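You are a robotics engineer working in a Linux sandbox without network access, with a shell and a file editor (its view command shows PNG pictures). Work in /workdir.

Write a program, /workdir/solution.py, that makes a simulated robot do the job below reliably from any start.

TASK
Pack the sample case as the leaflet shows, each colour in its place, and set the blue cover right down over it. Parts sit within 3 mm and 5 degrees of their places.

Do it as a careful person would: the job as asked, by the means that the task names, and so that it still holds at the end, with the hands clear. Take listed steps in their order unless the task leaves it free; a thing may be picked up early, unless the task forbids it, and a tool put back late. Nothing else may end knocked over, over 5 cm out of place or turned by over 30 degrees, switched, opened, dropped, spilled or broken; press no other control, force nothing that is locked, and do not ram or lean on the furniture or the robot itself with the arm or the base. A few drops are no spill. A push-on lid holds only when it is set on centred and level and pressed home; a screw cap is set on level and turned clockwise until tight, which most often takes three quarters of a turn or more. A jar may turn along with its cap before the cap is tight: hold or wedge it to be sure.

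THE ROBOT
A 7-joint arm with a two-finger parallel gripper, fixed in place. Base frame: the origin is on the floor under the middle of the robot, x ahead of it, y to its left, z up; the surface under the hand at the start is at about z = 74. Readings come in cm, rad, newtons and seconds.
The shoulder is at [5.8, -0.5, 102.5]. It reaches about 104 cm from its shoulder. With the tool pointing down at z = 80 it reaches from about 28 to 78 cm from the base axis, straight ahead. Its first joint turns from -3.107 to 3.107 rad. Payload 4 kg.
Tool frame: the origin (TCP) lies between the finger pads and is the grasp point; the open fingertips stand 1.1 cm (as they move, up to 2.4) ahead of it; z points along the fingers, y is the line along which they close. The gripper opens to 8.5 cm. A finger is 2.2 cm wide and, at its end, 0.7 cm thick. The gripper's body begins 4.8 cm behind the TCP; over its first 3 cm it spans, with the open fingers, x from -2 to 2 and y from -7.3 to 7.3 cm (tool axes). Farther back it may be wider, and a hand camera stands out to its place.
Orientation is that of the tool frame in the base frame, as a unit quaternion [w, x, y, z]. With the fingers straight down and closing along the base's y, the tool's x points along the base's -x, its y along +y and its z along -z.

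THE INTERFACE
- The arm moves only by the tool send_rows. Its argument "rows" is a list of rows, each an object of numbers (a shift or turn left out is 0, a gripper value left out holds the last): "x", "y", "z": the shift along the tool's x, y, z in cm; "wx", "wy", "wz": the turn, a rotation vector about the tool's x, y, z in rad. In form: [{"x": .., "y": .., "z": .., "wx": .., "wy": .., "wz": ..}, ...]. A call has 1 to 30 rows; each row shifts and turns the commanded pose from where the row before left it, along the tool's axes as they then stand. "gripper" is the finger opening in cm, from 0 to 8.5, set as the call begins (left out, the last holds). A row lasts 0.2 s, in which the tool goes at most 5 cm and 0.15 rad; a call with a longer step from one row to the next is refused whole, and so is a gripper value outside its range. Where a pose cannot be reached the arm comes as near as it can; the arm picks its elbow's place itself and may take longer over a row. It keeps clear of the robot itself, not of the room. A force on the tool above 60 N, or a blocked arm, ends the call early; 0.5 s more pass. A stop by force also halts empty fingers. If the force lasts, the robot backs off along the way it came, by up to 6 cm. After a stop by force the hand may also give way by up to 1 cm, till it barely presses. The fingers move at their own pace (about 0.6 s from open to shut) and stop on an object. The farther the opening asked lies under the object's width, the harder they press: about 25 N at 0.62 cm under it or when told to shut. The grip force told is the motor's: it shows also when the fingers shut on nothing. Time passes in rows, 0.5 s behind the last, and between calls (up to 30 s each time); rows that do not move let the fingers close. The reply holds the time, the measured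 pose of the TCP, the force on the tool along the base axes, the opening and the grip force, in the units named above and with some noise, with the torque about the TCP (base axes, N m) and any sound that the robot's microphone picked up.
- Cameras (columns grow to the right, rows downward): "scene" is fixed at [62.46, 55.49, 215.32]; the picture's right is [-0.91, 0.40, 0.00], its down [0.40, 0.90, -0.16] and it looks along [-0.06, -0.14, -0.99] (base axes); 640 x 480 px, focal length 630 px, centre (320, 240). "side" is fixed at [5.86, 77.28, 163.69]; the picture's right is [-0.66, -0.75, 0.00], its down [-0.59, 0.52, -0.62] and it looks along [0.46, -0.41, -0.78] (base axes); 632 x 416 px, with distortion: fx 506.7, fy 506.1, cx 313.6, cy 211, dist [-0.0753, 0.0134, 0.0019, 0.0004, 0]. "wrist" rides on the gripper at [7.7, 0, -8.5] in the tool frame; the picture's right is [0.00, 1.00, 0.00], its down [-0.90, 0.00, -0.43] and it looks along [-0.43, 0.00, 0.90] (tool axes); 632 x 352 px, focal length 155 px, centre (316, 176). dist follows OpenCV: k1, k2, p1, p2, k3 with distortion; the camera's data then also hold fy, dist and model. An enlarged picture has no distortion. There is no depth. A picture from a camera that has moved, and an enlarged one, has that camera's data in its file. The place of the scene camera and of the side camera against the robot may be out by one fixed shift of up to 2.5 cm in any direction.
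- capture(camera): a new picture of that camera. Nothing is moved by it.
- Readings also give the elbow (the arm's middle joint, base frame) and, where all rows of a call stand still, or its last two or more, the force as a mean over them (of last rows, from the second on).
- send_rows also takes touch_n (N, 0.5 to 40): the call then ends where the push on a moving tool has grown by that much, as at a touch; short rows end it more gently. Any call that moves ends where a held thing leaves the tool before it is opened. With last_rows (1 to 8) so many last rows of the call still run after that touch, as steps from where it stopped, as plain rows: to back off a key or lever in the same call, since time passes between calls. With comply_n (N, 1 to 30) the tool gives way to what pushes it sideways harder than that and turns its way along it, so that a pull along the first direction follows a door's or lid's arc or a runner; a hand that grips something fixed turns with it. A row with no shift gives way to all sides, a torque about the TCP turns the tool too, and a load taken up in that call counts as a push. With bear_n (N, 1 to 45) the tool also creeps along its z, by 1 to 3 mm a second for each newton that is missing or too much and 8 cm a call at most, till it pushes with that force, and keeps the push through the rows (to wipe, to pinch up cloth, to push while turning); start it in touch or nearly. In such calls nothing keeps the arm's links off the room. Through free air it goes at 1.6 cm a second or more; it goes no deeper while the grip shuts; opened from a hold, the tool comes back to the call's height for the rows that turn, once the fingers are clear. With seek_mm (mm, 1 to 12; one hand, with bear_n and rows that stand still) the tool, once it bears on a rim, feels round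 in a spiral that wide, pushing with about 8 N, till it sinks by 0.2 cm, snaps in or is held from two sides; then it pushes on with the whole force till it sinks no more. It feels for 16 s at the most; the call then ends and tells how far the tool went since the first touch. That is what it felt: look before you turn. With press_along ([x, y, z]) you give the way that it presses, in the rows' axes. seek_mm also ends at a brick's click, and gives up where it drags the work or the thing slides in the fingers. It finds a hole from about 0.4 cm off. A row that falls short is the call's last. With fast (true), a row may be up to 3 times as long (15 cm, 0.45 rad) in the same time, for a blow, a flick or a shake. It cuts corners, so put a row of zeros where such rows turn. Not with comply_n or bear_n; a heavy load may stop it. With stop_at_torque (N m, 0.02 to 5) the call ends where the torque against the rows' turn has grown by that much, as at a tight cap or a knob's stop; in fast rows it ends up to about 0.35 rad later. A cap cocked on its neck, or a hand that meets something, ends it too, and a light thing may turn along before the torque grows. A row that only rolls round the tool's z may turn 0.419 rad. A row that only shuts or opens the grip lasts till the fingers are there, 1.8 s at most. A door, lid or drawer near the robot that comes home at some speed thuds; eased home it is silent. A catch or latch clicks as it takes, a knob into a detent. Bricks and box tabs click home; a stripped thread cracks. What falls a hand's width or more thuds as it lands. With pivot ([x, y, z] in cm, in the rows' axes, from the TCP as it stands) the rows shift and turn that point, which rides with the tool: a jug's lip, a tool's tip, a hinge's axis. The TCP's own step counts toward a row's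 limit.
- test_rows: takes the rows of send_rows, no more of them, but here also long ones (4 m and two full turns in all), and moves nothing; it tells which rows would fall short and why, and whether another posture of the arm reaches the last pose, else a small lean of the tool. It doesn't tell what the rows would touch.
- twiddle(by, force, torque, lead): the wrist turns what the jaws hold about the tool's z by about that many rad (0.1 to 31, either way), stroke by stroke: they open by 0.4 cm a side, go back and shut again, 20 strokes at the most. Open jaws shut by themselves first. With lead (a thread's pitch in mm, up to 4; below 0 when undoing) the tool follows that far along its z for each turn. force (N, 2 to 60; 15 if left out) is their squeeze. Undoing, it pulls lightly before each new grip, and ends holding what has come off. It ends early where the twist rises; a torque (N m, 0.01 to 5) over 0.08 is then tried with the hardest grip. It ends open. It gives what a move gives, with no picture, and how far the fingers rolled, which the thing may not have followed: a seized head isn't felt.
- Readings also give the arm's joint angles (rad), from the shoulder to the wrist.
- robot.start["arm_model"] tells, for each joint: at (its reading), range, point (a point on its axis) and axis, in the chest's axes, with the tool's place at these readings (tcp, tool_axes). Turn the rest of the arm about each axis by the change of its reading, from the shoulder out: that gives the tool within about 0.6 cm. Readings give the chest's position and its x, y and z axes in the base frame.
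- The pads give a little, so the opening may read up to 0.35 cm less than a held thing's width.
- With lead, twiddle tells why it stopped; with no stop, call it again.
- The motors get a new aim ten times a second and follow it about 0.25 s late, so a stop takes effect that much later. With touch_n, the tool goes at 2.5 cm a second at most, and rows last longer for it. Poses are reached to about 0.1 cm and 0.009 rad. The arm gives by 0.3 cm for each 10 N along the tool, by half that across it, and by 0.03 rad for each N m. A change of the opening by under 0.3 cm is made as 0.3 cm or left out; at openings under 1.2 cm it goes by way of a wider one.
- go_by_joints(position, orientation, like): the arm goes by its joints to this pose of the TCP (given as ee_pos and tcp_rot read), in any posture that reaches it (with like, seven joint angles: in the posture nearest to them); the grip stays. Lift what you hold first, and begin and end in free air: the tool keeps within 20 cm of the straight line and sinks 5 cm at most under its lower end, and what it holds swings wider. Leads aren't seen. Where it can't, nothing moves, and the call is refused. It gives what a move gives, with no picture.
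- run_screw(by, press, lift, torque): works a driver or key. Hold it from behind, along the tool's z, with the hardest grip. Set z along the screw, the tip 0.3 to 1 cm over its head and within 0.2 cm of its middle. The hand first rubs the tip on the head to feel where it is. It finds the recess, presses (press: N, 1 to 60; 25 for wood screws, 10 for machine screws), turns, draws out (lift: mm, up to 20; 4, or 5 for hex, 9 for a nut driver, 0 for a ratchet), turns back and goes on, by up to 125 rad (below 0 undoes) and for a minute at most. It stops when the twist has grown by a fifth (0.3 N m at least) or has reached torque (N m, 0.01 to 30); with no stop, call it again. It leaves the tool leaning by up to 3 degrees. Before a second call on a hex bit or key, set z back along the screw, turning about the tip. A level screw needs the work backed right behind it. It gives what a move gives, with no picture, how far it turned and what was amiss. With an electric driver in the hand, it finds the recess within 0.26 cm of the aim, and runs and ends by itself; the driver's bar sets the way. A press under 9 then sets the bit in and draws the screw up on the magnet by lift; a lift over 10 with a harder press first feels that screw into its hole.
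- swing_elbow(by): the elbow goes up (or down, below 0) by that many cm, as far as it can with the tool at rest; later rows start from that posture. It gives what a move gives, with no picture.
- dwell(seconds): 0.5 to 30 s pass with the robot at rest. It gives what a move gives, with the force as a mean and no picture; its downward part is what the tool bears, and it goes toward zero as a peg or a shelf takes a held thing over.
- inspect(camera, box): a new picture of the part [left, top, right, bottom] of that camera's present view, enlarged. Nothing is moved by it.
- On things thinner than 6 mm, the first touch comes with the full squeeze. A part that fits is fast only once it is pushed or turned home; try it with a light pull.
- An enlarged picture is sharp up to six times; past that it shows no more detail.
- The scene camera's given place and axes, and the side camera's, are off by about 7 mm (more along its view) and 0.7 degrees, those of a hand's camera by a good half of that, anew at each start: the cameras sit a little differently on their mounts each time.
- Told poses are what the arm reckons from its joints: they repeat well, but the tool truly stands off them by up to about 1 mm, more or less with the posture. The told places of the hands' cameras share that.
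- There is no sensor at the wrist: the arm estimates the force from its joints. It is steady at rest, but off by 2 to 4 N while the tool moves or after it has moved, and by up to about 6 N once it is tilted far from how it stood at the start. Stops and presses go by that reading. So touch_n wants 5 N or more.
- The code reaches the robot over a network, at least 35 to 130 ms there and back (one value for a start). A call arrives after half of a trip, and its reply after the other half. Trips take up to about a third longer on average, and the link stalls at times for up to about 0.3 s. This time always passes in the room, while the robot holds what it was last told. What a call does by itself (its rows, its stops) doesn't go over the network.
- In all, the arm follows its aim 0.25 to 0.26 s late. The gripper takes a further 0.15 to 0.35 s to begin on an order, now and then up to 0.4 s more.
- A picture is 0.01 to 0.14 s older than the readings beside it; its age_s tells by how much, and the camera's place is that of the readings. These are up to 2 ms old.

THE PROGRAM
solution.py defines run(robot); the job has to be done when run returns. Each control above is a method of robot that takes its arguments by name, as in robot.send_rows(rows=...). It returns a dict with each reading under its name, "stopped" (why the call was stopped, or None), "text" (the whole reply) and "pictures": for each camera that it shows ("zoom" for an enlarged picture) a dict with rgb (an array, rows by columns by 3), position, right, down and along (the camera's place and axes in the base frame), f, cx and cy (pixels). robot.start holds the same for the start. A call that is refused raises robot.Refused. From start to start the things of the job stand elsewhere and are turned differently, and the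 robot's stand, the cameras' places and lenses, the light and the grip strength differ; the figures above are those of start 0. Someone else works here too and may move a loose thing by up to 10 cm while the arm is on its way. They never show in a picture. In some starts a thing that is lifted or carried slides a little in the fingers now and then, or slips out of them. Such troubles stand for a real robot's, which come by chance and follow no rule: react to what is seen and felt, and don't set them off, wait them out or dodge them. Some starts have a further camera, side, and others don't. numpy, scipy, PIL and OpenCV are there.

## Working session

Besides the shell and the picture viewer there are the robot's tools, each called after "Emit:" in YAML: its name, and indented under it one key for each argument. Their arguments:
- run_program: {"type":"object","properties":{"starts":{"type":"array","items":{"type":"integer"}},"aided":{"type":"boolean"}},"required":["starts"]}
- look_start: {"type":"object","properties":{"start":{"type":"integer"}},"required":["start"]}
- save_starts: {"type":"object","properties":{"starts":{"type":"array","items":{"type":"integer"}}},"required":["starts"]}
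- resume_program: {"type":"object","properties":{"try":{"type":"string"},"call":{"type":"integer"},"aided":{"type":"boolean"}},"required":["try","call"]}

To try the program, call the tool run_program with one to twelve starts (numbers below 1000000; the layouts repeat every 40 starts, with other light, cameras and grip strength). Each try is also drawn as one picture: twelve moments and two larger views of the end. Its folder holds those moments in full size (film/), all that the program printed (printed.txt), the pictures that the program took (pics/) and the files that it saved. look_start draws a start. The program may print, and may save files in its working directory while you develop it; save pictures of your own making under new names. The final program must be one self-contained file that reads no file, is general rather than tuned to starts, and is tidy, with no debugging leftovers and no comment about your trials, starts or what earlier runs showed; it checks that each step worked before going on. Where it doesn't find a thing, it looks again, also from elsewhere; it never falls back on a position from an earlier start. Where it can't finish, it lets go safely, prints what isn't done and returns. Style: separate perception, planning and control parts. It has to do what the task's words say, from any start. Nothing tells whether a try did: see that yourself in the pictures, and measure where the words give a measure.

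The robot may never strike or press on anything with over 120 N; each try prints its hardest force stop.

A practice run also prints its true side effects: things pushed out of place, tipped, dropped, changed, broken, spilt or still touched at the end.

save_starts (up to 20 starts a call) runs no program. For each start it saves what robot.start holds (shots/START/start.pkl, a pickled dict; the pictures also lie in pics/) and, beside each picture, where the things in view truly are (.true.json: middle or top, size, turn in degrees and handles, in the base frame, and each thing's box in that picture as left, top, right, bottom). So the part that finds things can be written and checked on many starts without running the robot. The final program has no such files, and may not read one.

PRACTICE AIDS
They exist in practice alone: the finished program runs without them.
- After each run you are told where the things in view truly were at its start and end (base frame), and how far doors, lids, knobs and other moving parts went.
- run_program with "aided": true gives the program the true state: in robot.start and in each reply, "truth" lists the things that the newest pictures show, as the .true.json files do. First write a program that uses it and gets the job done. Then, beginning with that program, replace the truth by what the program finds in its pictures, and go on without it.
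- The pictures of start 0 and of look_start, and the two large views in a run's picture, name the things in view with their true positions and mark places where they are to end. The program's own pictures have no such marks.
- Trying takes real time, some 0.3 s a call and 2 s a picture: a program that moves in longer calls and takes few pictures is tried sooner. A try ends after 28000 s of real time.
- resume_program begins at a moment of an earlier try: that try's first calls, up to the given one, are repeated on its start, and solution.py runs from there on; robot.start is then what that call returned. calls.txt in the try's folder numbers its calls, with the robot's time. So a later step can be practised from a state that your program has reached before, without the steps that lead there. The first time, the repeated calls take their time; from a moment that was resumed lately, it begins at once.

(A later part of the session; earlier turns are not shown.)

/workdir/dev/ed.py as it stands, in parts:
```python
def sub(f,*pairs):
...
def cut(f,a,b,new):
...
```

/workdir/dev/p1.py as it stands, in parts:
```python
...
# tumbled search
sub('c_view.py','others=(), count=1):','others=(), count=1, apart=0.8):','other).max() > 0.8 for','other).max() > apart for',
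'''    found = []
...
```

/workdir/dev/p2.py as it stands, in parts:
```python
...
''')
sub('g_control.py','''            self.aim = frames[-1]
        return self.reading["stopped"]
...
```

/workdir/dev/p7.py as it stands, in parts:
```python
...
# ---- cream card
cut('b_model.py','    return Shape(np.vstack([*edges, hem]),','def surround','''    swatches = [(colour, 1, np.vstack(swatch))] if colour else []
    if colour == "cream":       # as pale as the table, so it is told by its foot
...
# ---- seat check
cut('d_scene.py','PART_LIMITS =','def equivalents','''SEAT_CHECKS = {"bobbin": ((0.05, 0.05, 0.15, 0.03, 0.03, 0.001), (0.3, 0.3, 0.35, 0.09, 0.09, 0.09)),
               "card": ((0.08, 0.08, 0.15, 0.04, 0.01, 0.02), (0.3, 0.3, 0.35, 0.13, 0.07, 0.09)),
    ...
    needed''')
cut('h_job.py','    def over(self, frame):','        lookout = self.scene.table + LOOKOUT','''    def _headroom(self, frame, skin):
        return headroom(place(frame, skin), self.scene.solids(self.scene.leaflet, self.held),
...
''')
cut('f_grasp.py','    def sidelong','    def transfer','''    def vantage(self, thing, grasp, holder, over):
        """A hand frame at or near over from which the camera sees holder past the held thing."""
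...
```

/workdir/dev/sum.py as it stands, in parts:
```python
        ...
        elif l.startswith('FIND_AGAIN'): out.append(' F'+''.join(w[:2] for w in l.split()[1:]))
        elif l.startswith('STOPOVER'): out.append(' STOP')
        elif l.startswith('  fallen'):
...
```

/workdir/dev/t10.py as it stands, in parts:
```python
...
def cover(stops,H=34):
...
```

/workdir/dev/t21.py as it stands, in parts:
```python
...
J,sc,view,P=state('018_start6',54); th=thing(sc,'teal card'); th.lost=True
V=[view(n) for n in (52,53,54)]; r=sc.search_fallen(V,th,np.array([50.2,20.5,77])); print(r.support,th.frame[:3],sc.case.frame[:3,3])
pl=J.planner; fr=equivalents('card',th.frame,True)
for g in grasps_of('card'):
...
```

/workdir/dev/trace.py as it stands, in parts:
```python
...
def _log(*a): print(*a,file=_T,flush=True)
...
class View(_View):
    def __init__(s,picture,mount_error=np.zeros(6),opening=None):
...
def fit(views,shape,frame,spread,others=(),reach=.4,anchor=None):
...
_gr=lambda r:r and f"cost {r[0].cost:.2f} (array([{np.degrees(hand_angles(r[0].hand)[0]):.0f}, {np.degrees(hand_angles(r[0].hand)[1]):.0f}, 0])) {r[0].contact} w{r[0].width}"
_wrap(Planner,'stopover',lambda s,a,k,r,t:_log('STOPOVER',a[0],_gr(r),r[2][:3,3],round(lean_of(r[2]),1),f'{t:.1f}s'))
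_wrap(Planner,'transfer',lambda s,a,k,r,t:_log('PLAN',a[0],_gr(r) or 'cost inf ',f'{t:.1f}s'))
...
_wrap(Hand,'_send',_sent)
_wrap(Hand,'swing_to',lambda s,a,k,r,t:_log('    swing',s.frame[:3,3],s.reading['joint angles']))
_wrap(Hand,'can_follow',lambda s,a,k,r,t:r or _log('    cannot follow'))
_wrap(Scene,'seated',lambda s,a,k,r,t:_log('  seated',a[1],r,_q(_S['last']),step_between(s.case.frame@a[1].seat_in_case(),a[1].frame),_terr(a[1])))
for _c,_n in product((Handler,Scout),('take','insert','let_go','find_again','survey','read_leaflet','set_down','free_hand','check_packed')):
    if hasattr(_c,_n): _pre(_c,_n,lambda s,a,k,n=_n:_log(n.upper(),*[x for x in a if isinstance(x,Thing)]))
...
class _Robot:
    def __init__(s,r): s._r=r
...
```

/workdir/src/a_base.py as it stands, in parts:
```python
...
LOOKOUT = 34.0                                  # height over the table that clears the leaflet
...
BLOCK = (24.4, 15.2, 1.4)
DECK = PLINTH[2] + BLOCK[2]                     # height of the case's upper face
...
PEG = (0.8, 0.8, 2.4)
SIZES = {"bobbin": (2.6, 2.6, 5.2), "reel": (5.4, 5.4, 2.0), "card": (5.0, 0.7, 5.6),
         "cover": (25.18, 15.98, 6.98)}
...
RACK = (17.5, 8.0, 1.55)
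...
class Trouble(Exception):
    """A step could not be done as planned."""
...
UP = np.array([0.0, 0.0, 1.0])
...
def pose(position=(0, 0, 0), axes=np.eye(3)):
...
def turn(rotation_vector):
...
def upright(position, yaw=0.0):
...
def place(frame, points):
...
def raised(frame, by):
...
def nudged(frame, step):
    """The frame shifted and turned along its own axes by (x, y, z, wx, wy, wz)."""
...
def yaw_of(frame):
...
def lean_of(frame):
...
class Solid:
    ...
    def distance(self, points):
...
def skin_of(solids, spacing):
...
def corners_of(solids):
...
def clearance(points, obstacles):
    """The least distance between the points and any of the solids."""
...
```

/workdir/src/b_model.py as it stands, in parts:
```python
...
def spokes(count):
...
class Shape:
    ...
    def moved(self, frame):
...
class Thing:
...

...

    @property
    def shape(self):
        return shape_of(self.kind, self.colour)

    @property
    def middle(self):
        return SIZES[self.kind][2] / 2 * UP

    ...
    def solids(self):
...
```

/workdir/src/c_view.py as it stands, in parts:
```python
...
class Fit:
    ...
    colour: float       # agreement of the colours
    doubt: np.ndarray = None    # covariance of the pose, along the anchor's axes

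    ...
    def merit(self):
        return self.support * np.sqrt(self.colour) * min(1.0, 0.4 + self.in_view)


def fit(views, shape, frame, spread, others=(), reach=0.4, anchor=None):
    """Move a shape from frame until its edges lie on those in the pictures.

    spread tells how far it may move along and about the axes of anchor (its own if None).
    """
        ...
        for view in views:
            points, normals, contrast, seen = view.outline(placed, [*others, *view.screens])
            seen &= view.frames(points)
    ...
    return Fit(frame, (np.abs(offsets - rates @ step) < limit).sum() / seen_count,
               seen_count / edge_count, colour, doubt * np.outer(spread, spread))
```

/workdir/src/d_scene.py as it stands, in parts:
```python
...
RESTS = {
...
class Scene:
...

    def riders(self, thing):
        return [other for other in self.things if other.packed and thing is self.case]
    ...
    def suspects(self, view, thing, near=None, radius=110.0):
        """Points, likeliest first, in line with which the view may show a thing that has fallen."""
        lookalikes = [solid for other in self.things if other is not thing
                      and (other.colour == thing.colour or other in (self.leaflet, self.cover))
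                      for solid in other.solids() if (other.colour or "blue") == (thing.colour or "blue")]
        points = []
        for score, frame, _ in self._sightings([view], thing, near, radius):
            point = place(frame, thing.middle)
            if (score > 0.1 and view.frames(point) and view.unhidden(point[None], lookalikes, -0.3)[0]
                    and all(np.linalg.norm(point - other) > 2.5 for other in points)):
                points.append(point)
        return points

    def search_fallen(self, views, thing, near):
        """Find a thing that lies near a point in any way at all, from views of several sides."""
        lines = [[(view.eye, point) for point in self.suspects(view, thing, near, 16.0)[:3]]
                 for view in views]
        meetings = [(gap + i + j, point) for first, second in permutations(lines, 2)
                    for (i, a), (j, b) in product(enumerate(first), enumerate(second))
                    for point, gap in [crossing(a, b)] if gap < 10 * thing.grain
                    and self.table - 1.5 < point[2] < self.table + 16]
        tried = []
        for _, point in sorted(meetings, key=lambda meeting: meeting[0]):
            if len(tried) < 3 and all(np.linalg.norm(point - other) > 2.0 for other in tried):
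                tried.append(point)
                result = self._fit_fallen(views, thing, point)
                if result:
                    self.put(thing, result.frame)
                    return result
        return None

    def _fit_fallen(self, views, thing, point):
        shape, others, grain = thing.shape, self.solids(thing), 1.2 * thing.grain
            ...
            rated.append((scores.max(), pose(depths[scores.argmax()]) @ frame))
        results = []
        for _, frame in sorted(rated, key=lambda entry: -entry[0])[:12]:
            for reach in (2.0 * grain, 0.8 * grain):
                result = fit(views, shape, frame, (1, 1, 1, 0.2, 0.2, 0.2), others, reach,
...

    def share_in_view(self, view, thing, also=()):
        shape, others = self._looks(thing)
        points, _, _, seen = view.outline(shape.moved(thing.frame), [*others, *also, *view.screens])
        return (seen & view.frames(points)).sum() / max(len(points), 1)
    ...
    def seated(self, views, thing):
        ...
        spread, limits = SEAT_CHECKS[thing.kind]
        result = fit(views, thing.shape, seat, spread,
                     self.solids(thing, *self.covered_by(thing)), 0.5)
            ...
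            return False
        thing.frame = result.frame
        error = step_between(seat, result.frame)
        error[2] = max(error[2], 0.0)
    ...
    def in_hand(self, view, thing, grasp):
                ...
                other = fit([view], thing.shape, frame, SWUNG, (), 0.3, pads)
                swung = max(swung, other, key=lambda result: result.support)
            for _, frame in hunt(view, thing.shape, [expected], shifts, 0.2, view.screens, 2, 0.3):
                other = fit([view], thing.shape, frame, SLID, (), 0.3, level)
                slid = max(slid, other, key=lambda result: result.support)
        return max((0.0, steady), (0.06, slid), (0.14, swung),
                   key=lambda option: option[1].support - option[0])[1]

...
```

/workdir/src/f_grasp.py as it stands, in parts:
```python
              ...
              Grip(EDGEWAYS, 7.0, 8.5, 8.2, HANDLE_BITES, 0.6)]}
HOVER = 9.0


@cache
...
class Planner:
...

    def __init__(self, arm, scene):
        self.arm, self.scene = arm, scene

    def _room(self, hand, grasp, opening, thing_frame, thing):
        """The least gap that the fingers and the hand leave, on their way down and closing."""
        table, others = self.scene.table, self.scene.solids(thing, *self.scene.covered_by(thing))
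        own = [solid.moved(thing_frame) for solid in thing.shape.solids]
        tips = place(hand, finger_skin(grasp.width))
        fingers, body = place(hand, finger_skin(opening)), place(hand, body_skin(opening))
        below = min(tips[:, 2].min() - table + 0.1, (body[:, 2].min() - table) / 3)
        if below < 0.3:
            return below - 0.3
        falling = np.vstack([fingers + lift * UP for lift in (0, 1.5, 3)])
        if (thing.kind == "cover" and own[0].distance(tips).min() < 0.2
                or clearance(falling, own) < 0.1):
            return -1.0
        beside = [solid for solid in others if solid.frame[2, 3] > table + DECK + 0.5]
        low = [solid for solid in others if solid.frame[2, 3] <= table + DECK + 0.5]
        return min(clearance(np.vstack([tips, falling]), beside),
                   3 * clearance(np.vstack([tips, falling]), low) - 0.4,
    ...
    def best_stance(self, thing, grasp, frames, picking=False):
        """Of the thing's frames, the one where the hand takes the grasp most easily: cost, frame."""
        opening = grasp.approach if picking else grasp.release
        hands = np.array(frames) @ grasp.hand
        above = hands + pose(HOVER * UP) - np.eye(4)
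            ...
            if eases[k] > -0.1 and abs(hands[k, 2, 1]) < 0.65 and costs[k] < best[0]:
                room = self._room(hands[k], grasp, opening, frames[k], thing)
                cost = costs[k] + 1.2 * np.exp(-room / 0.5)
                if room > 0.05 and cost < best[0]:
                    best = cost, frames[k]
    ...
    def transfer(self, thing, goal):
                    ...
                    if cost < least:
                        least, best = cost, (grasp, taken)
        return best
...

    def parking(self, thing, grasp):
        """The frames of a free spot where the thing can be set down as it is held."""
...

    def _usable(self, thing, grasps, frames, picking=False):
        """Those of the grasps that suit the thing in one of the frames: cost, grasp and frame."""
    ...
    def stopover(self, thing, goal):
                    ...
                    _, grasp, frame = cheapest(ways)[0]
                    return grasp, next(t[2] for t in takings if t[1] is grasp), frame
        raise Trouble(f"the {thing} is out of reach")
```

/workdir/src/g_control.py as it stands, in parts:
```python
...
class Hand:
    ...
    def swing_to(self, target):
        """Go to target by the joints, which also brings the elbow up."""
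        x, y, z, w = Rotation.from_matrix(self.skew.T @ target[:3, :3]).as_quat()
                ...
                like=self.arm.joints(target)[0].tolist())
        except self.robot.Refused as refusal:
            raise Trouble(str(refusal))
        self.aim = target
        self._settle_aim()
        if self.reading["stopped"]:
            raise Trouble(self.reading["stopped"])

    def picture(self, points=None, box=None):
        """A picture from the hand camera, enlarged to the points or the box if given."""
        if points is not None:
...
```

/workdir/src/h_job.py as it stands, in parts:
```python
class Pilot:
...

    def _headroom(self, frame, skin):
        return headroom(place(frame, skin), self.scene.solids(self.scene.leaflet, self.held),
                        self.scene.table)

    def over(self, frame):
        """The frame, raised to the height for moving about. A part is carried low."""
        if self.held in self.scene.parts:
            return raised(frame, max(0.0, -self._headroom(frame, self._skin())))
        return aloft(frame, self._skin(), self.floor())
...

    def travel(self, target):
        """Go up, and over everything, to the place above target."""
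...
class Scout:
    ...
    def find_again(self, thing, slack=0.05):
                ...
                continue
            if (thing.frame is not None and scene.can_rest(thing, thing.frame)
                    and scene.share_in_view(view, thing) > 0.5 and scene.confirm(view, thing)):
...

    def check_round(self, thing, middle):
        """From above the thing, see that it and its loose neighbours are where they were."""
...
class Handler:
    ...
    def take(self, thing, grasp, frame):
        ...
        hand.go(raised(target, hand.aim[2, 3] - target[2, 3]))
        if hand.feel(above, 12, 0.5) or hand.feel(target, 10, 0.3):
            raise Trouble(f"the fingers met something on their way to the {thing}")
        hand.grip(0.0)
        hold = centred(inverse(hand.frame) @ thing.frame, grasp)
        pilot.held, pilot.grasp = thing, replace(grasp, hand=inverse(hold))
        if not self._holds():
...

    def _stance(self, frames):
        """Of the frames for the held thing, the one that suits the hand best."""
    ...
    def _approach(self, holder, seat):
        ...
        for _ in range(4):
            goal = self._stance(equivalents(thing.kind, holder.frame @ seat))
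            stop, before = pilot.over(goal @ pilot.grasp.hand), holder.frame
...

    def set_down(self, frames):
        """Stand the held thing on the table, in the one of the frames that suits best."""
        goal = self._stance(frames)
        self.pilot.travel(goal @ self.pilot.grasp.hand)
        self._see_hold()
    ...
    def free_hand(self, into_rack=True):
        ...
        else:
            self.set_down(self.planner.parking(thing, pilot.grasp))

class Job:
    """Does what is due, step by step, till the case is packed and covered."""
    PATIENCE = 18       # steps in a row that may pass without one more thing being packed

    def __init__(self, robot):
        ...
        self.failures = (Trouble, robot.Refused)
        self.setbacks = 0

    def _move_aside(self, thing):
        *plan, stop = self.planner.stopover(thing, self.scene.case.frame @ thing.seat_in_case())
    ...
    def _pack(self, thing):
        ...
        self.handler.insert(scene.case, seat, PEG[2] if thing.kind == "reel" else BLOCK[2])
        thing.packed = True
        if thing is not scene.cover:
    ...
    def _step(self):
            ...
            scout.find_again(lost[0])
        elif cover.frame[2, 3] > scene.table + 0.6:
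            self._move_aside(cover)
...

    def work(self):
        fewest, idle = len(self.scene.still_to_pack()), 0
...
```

```bash
cd /workdir/dev && cat > p8.py <<'EOF'
from ed import *
# ---- fits
sub('c_view.py','''    doubt: np.ndarray = None    # covariance''','''    edges: int = 0      # how many points of the edges are in view
    doubt: np.ndarray = None    # covariance''',
'seen_count / edge_count, colour, doubt','seen_count / edge_count, colour, seen_count, doubt',
'''        return self.support * np.sqrt(self.colour) * min(1.0, 0.4 + self.in_view)
''','''        return self.support * np.sqrt(self.colour) * min(1.0, 0.4 + self.in_view)

    @property
    def evidence(self):
        """The edge points that were found, less half of those that were missed."""
        return self.edges * (1.5 * self.support - 0.5)
''')
sub('d_scene.py','key=lambda result: result.support)\n            for _, frame in hunt(view, thing.shape, [expected]','key=lambda result: result.evidence)\n            for _, frame in hunt(view, thing.shape, [expected]',
'slid = max(slid, other, key=lambda result: result.support)','slid = max(slid, other, key=lambda result: result.evidence)',
'''        return max((0.0, steady), (0.06, slid), (0.14, swung),
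                   key=lambda option: option[1].support - option[0])[1]''',
'''        return max((0.0, steady), (0.1, slid), (0.22, swung),
                   key=lambda option: option[1].evidence - option[0] * steady.edges)[1]''')
cut('d_scene.py','        result = fit(views, thing.shape, seat, spread,','        thing.frame = result.frame\n        error','''        others = self.solids(thing, *self.covered_by(thing))
        result = max((fit(views, thing.shape, nudged(seat, np.r_[0, 0, 0, lean, 0, 0]), spread,
                          others, 0.5) for lean in ((0, -0.08, 0.08) if thing.kind == "card" else [0])),
                     key=lambda result: result.support)
        if result.support < 0.55 or result.colour < 0.3:
            return False
''')
cut('d_scene.py','        lookalikes = [solid','        points = []','''        lookalikes = [solid for other in self.things if other is not thing
                      and (other.shade == thing.shade or other is self.leaflet)
                      for solid in other.solids()]
''')
sub('b_model.py','''    @property
    def middle(self):''','''    @property
    def shade(self):
        return self.shape.swatches[0][0]

    @property
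    def middle(self):''')
cut('d_scene.py','        tried = []','    def _fit_fallen','''        points = []
        for _, point in sorted(meetings, key=lambda meeting: meeting[0]):
            if all(np.linalg.norm(point - other) > 2.0 for other in points):
                points.append(point)
        for point in (*points[:3], near):
            result = self._fit_fallen(views, thing, point)
            if result:
                self.put(thing, self._bedded(views, thing, result).frame)
                return result
        return None

    def _bedded(self, views, thing, result):
        """The fit with the thing flat on the face that it nearly rests on, if that suits too."""
        frame, up = max(((frame, frame[:3, :3] @ rest[2, :3]) for rest, _ in RESTS[thing.kind]
                         for frame in equivalents(thing.kind, result.frame, True)),
                        key=lambda option: option[1][2])
        axes = turn(np.cross(up, UP)) @ frame[:3, :3]
        frame = pose(place(frame, thing.middle), axes) @ pose(-thing.middle)
        lowest = place(frame, skin_of(thing.shape.solids, 0.5))[:, 2].min()
        lift = min(self.table + np.array([0, RACK[2], DECK, SIZES["cover"][2]]) - lowest, key=abs)
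        if up[2] < 0.985 or abs(lift) > 0.3:
            return result
        flat = self._fit_resting(views, thing, raised(frame, lift), 0.3, 0.03)
        return flat if flat.support > result.support - 0.1 else result

''')
sub('d_scene.py','''        results = []
        for _, frame in sorted(rated, key=lambda entry: -entry[0])[:12]:
''','''        frames = [frame for _, frame in sorted(rated, key=lambda entry: -entry[0])[:12]]
        if thing.frame is not None and np.linalg.norm(place(thing.frame, thing.middle) - point) < 3:
            frames.append(thing.frame)
        results = []
        for frame in frames:
''','''    def share_in_view(self, view, thing, also=()):''','''    def seems_unmoved(self, view, thing):
        """Whether the thing's colour shows at the place where it was last known to be."""
        return (thing.frame is not None and self.can_rest(thing, thing.frame) and colour_match(
            view, thing.shape.moved(thing.frame), np.zeros((1, 3)), self.solids(thing))[0] > 0.3)

    def share_in_view(self, view, thing):''','[*others, *also, *view.screens]','[*others, *view.screens]',
'''    def riders(self, thing):''','''    def leaning_cards(self):
        return [part for part in self.parts
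                if part.kind == "card" and part.packed and lean_of(part.frame) > 0.05]

    def riders(self, thing):''')
# ---- planner
cut('f_grasp.py','    def __init__(self, arm, scene):','        beside = [solid','''    def __init__(self, arm, scene):
        self.arm, self.scene = arm, scene
        self.least_room = ROOMY

    def _room(self, hand, grasp, thing_frame, thing, picking):
        """The least gap that the fingers and the hand leave, on their way down and closing."""
        table, others = self.scene.table, self.scene.solids(thing, *self.scene.covered_by(thing))
        own = [solid.moved(thing_frame) for solid in thing.shape.solids]
        opening = grasp.approach if picking else grasp.release
        tips = place(hand, finger_skin(grasp.width))
        fingers, body = place(hand, finger_skin(opening)), place(hand, body_skin(opening))
        below = min(tips[:, 2].min() - table + 0.1, (body[:, 2].min() - table) / 3)
        if below < 0.3:
            return 3 * below - 0.9
        falling = np.vstack([fingers + lift * UP for lift in (0, 1.5, 3)])
        if (picking and thing.kind == "cover" and own[0].distance(tips).min() < 0.2
                or clearance(falling, own) < (0.1 if picking else -0.1)):
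            return -1.0
''')
sub('f_grasp.py','''        opening = grasp.approach if picking else grasp.release
        hands = np.array''','''        hands = np.array''','self._room(hands[k], grasp, opening, frames[k], thing)','self._room(hands[k], grasp, frames[k], thing, picking)',
'if room > 0.05 and cost','if room > self.least_room and cost',
'HOVER = 9.0\n','''HOVER = 9.0
ROOMY, TIGHT = 0.05, -0.45      # the least room for the hand: as a rule, and as a last resort
''')
cut('f_grasp.py','    def parking','    def _usable','''    def parking(self, thing, grasp, held):
        """The thing's frame at a free spot, for setting it down: at rest, or else just as held."""
        spots = self._free_spots(thing)
        for spot in spots:
            frames = [f for frame in spot for f in equivalents(thing.kind, frame, True)]
            frame = self.best_stance(thing, grasp, frames)[1]
            if frame is not None:
                return frame
        skin = np.vstack([corners_of(thing.shape.solids), place(grasp.hand, hand_skin(grasp.width))])
        for spot in spots:
            frame = aloft(pose(spot[0][:3, 3] - 20 * UP, held[:3, :3]), skin, self.scene.table)
            if self.arm.ease(frame @ grasp.hand) > -0.1:
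                return frame
        raise Trouble(f"there is no room to set the {thing} down")

    def fingertips_on(self, card):
        """A hand frame that puts the shut fingertips on the middle of a standing card's top."""
        standing = upright(card.frame[:3, 3], yaw_of(card.frame))
        for grasp, frame in product(grasps_of("card"), equivalents("card", standing)):
            axes = (frame @ grasp.hand)[:3, :3]
            tips = finger_skin(0.0) @ axes.T
            lowest = tips[tips[:, 2] < tips[:, 2].min() + 0.01].mean(0)
            hand = pose(place(card.frame, 2 * card.middle) - lowest, axes)
            if grasp.width < 1 and self.arm.ease([hand, raised(hand, HOVER)]) > 0:
                return hand
        raise Trouble(f"the {card} is out of reach")

''')
sub('f_grasp.py','''                    return grasp, next(t[2] for t in takings if t[1] is grasp), frame
        raise Trouble(f"the {thing} is out of reach")
''','''                    return grasp, next(t[2] for t in takings if t[1] is grasp), frame
        return None

    def next_move(self, thing, direct=True):
        """The grasp, the thing's frame for it, and a stopover if it cannot go straight home."""
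        goal = self.scene.case.frame @ thing.seat_in_case()
        for self.least_room in (ROOMY, TIGHT):
            move = direct and self.transfer(thing, goal) or self.stopover(thing, goal)
            if move:
                return move
        raise Trouble(f"the {thing} is out of reach")
''','least, best = cost, (grasp, taken)','least, best = cost, (grasp, taken, None)')
# ---- control
sub('g_control.py','''        """Go to target by the joints, which also brings the elbow up."""''','''        """Go to target by the joints, which also brings the elbow up. Tells whether it could."""''',
'''        except self.robot.Refused as refusal:
            raise Trouble(str(refusal))
''','''        except self.robot.Refused:
            return False
''','''            raise Trouble(self.reading["stopped"])

    def picture''','''            raise Trouble(self.reading["stopped"])
        return True

    def picture''')
cut('h_job.py','    def _headroom','    def over','''    def _headroom(self, frame, skin):
        """The cover is given a wide berth: it may have been shifted since it was last seen."""
        scene = self.scene
        berth = [replace(solid, half=solid.half + (10, 10, 0)) for solid in scene.cover.solids()]
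        return headroom(place(frame, skin), scene.solids(scene.leaflet, self.held) + berth,
                        scene.table)

''')
cut('h_job.py','    def travel(self, target):','\n\n# ====','''    def _sweep(self, target):
        for top, *frames in self._ways(target):
            if self.hand.can_follow([top, *frames]):
                self.rise(top)
                self.hand.follow(frames + line(frames[-1], target, 2.0))
                return True
        return False

    def _swing(self, target):
        """Go well up and then by the joints, which may change the arm's posture."""
        hand, arm, lookout = self.hand, self.arm, self.scene.table + LOOKOUT

        def stops_over(frame):
            return [arm.drawn_in(raised(frame, lift * max(0.0, lookout - frame[2, 3])), 62)
                    for lift in (1.0, 0.7, 0.4)]

        self.rise(aloft(hand.aim, self._skin(), self.floor()))
        for stop in stops_over(hand.aim):
            if hand.can_follow(line(hand.aim, stop, 2.0)):
                hand.go(stop)
                break
        for stop in sorted(stops_over(target), key=lambda stop: arm.ease(stop) < 0):
            if hand.swing_to(stop):
                hand.go(aloft(target, self._skin(), self.floor()))
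                if hand.aim[2, 3] > target[2, 3] + 0.3:
                    hand.go(target)
                return True
        return False

    def travel(self, target):
        """Go up, and over everything, to the place above target."""
        target = self.over(target)
        if np.abs(target - self.hand.aim).max() < 0.01:
            return
        in_posture = self.held or self.hand.elbow_up()
        ways = (self._sweep, self._swing) if in_posture else (self._swing, self._sweep)
        if not any(way(target) for way in ways):
            raise Trouble("the arm finds no way")

    def look_at(self, points, distance, facing=UP, spin=np.pi):
        """Bring the hand camera in front of the points and take a picture of them."""
        for scale in (1.0, 1.3, 1.7):
            for frame in viewpoints(self.arm, points, scale * distance, self.scene.solids(self.held),
                                    self.floor() + 1.0, facing, spin):
                self.travel(frame)
                return self.hand.picture(points)
        raise Trouble("there is no place to look from")
''')
cut('h_job.py','            if (thing.frame is not None and scene.can_rest','    def check_round','''            points = [point + UP for point in scene.suspects(view, thing)
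                      if self.arm.polar(point)[0] < 92][:2]
            if scene.seems_unmoved(view, thing):
                points.insert(0, place(thing.frame, thing.middle))
            for point in points:
                if all(np.linalg.norm(point - other) > 4.0 for other in checked):
                    checked.append(point)
                    if self._look_closely(thing, point):
                        return
        raise Trouble(f"the {thing} was not found")

    def check_bulky(self):
        """See that the cover and the case, which can get in the hand's way, are where they were."""
        scene = self.scene
        for thing in (scene.cover, scene.case):
            if not (scene.cover.lost or scene.cover_off_table()):
                corners = corners_of(thing.solids())
                view = self.pilot.look_at(np.vstack([corners + 7 * way for way in spokes(4)]), 34.0)
                thing.lost = not (scene.confirm(view, thing)
                                  or scene.search([view], thing, corners.mean(0), 14.0, sure=0.65))

''')
sub('d_scene.py','''    def leaning_cards(self):''','''    def cover_off_table(self):
        return place(self.cover.frame, self.cover.middle)[2] > self.table + self.cover.middle[2] + 0.4

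    def leaning_cards(self):''')
sub('h_job.py','''        if hand.feel(above, 12, 0.5) or hand.feel(target, 10, 0.3):
            raise Trouble(f"the fingers met something on their way to the {thing}")
''','''        if hand.feel(above, 12, 0.5) or hand.feel(target, 10, 0.3):
            if hand.frame[2, 3] > target[2, 3] + 0.25:
                raise Trouble(f"the fingers met something on their way to the {thing}")
            hand.go(raised(hand.frame, 0.3))
''','''    def _stance(self, frames):''','''    def stance(self, frames):''','goal = self._stance(equivalents','goal = self.stance(equivalents',
'''    def set_down(self, frames):
        """Stand the held thing on the table, in the one of the frames that suits best."""
        goal = self._stance(frames)
''','''    def set_down(self, goal):
        """Stand the held thing on the table."""
''','self.set_down(self.planner.parking(thing, pilot.grasp))','''self.set_down(self.planner.parking(thing, pilot.grasp, pilot.held_frame()))

    def straighten(self, card):
        """Put the fingertips on a card that leans in its slot, and draw it upright."""
        hand, target = self.hand, self.planner.fingertips_on(card)
        self.pilot.rise()
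        hand.grip(0.0)
        self.pilot.travel(target)
        if hand.feel(raised(target, 0.5), 10, 0.5) or not hand.feel(raised(target, -0.6), 6, 0.1):
            raise Trouble(f"the top of the {card} was not where it was seen")
        hand.go(pose(-0.8 * SIZES["card"][2] * card.frame[:3, 2] * (1, 1, 0)) @ hand.aim, 0.1)
        self.pilot.rise()''')
cut('h_job.py','        self.setbacks = 0\n\n    def _move_aside','        thing.packed = True','''        self.setbacks, self.in_doubt, self.nudges = 0, False, 0

    def _move(self, thing, direct=True):
        """Bring a thing to its place in the case, or to a spot from where it can be taken there."""
        scene, handler = self.scene, self.handler
        grasp, frame, stopover = self.planner.next_move(thing, direct)
        handler.take(thing, grasp, frame)
        if stopover is not None:
            handler.set_down(handler.stance(equivalents(thing.kind, stopover, True)))
            return
        handler.insert(scene.case, thing.seat_in_case(), PEG[2] if thing.kind == "reel" else BLOCK[2])
''')
cut('h_job.py','        elif cover.frame[2, 3] > scene.table + 0.6:','    def work(self)','''        elif self.in_doubt:
            self.in_doubt = False
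            scout.check_bulky()
        elif scene.cover_off_table():
            self._move(cover, direct=False)
        elif not all(part.packed for part in scene.parts):
            self._move(scene.still_to_pack()[0])
        elif self._ready_for_cover():
            self._move(cover)

    def _ready_for_cover(self):
        """Check all parts once more, and right the cards that lean."""
        self.scout.check_packed(self.scene.parts)
        leaning = self.scene.leaning_cards()[:max(0, self.NUDGES - self.nudges)]
        for card in leaning:
            self.nudges += 1
            self.handler.straighten(card)
        return not leaning and all(part.packed for part in self.scene.parts)

    def _attempt(self, step):
        try:
            step()
            self.setbacks = 0
        except self.failures as failure:
            print(f"Setback: {failure}.")
            self.setbacks, self.in_doubt = self.setbacks + 1, True

''')
sub('h_job.py','''    PATIENCE = 18       # steps in a row that may pass without one more thing being packed
''','''    PATIENCE = 24       # steps in a row that may pass without one more thing being packed
    NUDGES = 8          # how often cards may be righted
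''')
EOF
python3 p8.py && python3 - <<'EOF'
s=open('/workdir/dev/trace.py').read()
s=s.replace("_log('STOPOVER',a[0],_gr(r),r[2][:3,3],round(lean_of(r[2]),1),f'{t:.1f}s')","_log('STOPOVER',a[0],_gr(r),r and (r[2][:3,3],round(lean_of(r[2]),1)),f'{t:.1f}s')")
s=s.replace("'free_hand','check_packed')","'free_hand','check_packed','check_bulky','straighten')").replace("_log('    swing',s.frame","_log('    swing',r,s.frame")
open('/workdir/dev/trace.py','w').write(s)
s=open('/workdir/dev/sum.py').read()
s=s.replace("""        elif l.startswith('STOPOVER')""","""        elif l.startswith('STRAIGHTEN'): out.append(' STR'+l.split()[1][:2])
        elif l.startswith('STOPOVER')""")
open('/workdir/dev/sum.py','w').write(s)
s=open('/workdir/dev/t21.py').read().split('pl=J.planner')[0]+"print(J.planner.next_move(th)[0].width,J.planner.least_room)\n"; open('/workdir/dev/t21.py','w').write(s)
EOF
python3 t21.py; python3 t20.py 018_start8 018_start9; python3 t17.py ../runs/017_start[24] ../runs/018_start[5-9] | grep -v -E "reel \[|bobbin \[0\.[012]" | cut -c1-170
```

```text
0.8926829268292683 [[-0.917  0.007 -0.399 51.231]
 [-0.399 -0.046  0.916 17.855]
 [-0.012  0.999  0.045 76.836]] [55.643 23.082 74.068]
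5.0 -0.45
018_start8 ['te 0:0.2 s0.94', 'br 0:-0.0 s0.95', 'pi 0:-0.1 s0.72', 'cr 0:-0.2 s0.96']
018_start8 ['te 0:-0.0 s0.98', 'br 0:0.0 s0.98', 'pi 0:-1.4 s0.79', 'cr 5:-1.4 s0.68']
018_start9 ['te 0:-0.8 s0.99', 'br 18:4.5 s0.45', 'pi 0:-0.5 s0.87', 'cr 5:4.2 s0.73']
018_start9 ['te 0:-0.5 s0.99', 'pi 0:-0.0 s0.82', 'cr 5:3.9 s0.74']
bobbin min [0.625 0.83 ] p10 [0.65  0.857] max [0.033 0.049 0.131]
card min [0.45  0.418] p10 [0.695 0.75 ] max [0.084 0.213 0.312]
reel min [0.882 0.884] p10 [0.882 0.913] max [0.052 0.037 0.029]
{'name': 'blue silk bobbin', 'centre': [57.7, 42.2, 77.8], 'size': [2.6, 2.6, 5.2], 'yaw': -113.0, 'tilt': 0, 'foot_top_z': [75.2, 80.4]}
017_start2 27 green bobbin [ 0.19 -0.04  0.22 -0.04 -0.1 ] tilt 2 0.99
017_start2 34 purple bobbin [ 0.15  0.24  0.23 -0.11  0.03] tilt 0 0.91
017_start2 69 pink card [ 0.07 -0.15  0.13 -0.99 36.48] tilt 4 0.8
017_start2 70 pink card [ 0.09 -0.24  0.1  -0.23  3.43] tilt 1 0.64
017_start4 44 brown card [0.12 0.5  0.18 0.15 0.6 ] tilt 0 0.87
017_start4 45 brown card [0.19 0.49 0.37 0.49 0.78] tilt 0 0.79
017_start4 48 cream card [0.19 0.06 0.21 0.18 0.44] tilt 0 1.0
017_start4 49 cream card [ 0.22  0.04  0.24  0.18 -0.46] tilt 1 1.0
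017_start4 52 teal card [0.41 0.02 0.2  0.18 0.1 ] tilt 0 0.94
017_start4 53 teal card [ 0.42 -0.    0.22  0.16  0.09] tilt 0 0.88
017_start4 56 pink card [ 0.06  0.61  0.18  0.13 -0.96] tilt 1 0.89
017_start4 57 pink card [ 0.1   0.61  0.16  0.05 -1.53] tilt 2 0.91
017_start4 72 cream card [ 0.1  -0.09  0.1  -0.09 -1.85] tilt 2 0.87
017_start4 73 cream card [ 0.03 -0.16  0.02 -0.16  2.46] tilt 0 0.96
017_start4 79 cover [ 0.12 -0.1   0.17 -0.1   0.5 ] tilt 0 0.93
018_start5 18 yellow bobbin [ 0.06 -0.27  0.11 -0.27 -0.64] tilt 1 0.75
018_start5 19 yellow bobbin [ 0.08 -0.25  0.13 -0.24 -0.8 ] tilt 1 0.94
018_start5 22 red bobbin [ 0.14 -0.33  0.24 -0.33 -0.75] tilt 1 0.78
018_start5 23 red bobbin [ 0.17 -0.29  0.27 -0.28 -0.57] tilt 1 0.82
018_start6 18 yellow bobbin [ 0.17 -0.    0.16 -0.    0.2 ] tilt 0 0.81
018_start6 22 red bobbin [ 0.16 -0.02  0.17 -0.02  0.29] tilt 0 0.82
018_start6 23 red bobbin [ 0.27 -0.01  0.27 -0.01  0.25] tilt 0 0.96
018_start6 31 orange bobbin [ 0.17 -0.    0.17 -0.    0.46] tilt 0 0.94
018_start6 34 purple bobbin [ 0.19 -0.01  0.22 -0.01  0.2 ] tilt 0 0.9
018_start6 56 pink card [0.13 0.12 0.08 0.25 0.42] tilt 0 0.89
018_start6 57 pink card [ 0.15  0.06  0.07  0.22 -0.56] tilt 1 0.86
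018_start6 118 cover [ 0.14  0.03  0.15  0.02 -0.4 ] tilt 1 0.9
018_start6 119 cover [0.16 0.07 0.16 0.05 0.24] tilt 0 0.99
018_start7 14 blue bobbin [ 0.88  1.93  0.53  0.   -3.09] tilt 22 0.48
018_start7 52 brown card [ 0.1  -0.16  0.21  0.15  0.09] tilt 0 0.85
018_start7 55 cream card [ 0.17  0.01  0.17  0.01 -0.76] tilt 1 0.73
018_start7 56 cream card [ 0.18 -0.01  0.23  0.14 -0.49] tilt 1 1.0
018_start7 59 teal card [ 0.1  -0.    0.18 -0.    0.12] tilt 0 0.8
018_start7 60 teal card [ 0.08  0.06  0.16  0.06 -0.61] tilt 1 0.9
018_start7 63 pink card [0.05 0.09 0.19 0.24 0.23] tilt 0 1.0
018_start7 64 pink card [0.12 0.07 0.26 0.23 0.24] tilt 0 0.94
018_start8 27 red bobbin [ 0.11 -0.01  0.15 -0.01  0.24] tilt 0 0.79
018_start8 44 purple bobbin [   0.11    0.05    0.15    0.05 -179.89] tilt 180 0.98
018_start8 45 purple bobbin [   0.15    0.04    0.19    0.04 -179.88] tilt 180 0.99
018_start8 48 brown card [0.12 0.17 0.17 0.2  0.91] tilt 0 0.89
018_start8 52 cream card [0.12 0.03 0.19 0.03 0.28] tilt 0 0.71
018_start8 53 cream card [0.14 0.1  0.19 0.1  0.41] tilt 0 0.96
018_start8 61 pink card [0.1  0.04 0.16 0.13 0.21] tilt 0 1.0
018_start8 89 cover [ 0.11 -0.03  0.16 -0.03  0.17] tilt 0 0.94
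018_start9 20 blue bobbin [ 0.14 -0.05  0.17  0.06  0.18] tilt 0 0.83
018_start9 25 yellow bobbin [ 0.11  0.44  0.11 -0.03  1.94] tilt 0 0.84
018_start9 26 yellow bobbin [ 0.11  0.46  0.18 -0.2  -1.15] tilt 2 0.81
018_start9 39 green bobbin [   0.09   -0.04    0.12   -0.05 -178.79] tilt 179 0.83
018_start9 40 green bobbin [   0.1     0.      0.12    0.   -178.72] tilt 179 0.98
018_start9 56 purple bobbin [ 0.13 -0.05  0.1  -0.04  1.62] tilt 0 0.91
018_start9 60 brown card [ 0.05  0.09  0.53 -0.77 33.59] tilt 0 0.82
018_start9 77 pink card [ 0.12  1.24  0.15  0.23 -0.8 ] tilt 1 0.91
bobbin 87 med [0.109 0.042 0.12  0.039 0.265] p90 [0.19  0.273 0.213 0.107 0.936] max [  0.877   2.031   0.528   0.328 179.894]
card 58 med [0.1   0.082 0.108 0.127 0.413] p90 [0.187 0.494 0.216 0.232 1.133] max [ 0.422  1.241  0.528  0.987 36.483]
reel 36 med [0.113 0.049 0.122 0.048 0.566] p90 [0.178 0.127 0.201 0.122 0.866] max [0.214 0.223 0.258 0.213 1.7  ]
cover 13 med [0.11  0.066 0.094 0.057 0.353] p90 [0.136 0.19  0.164 0.092 0.57 ] max [0.158 0.388 0.167 0.115 0.641]
```

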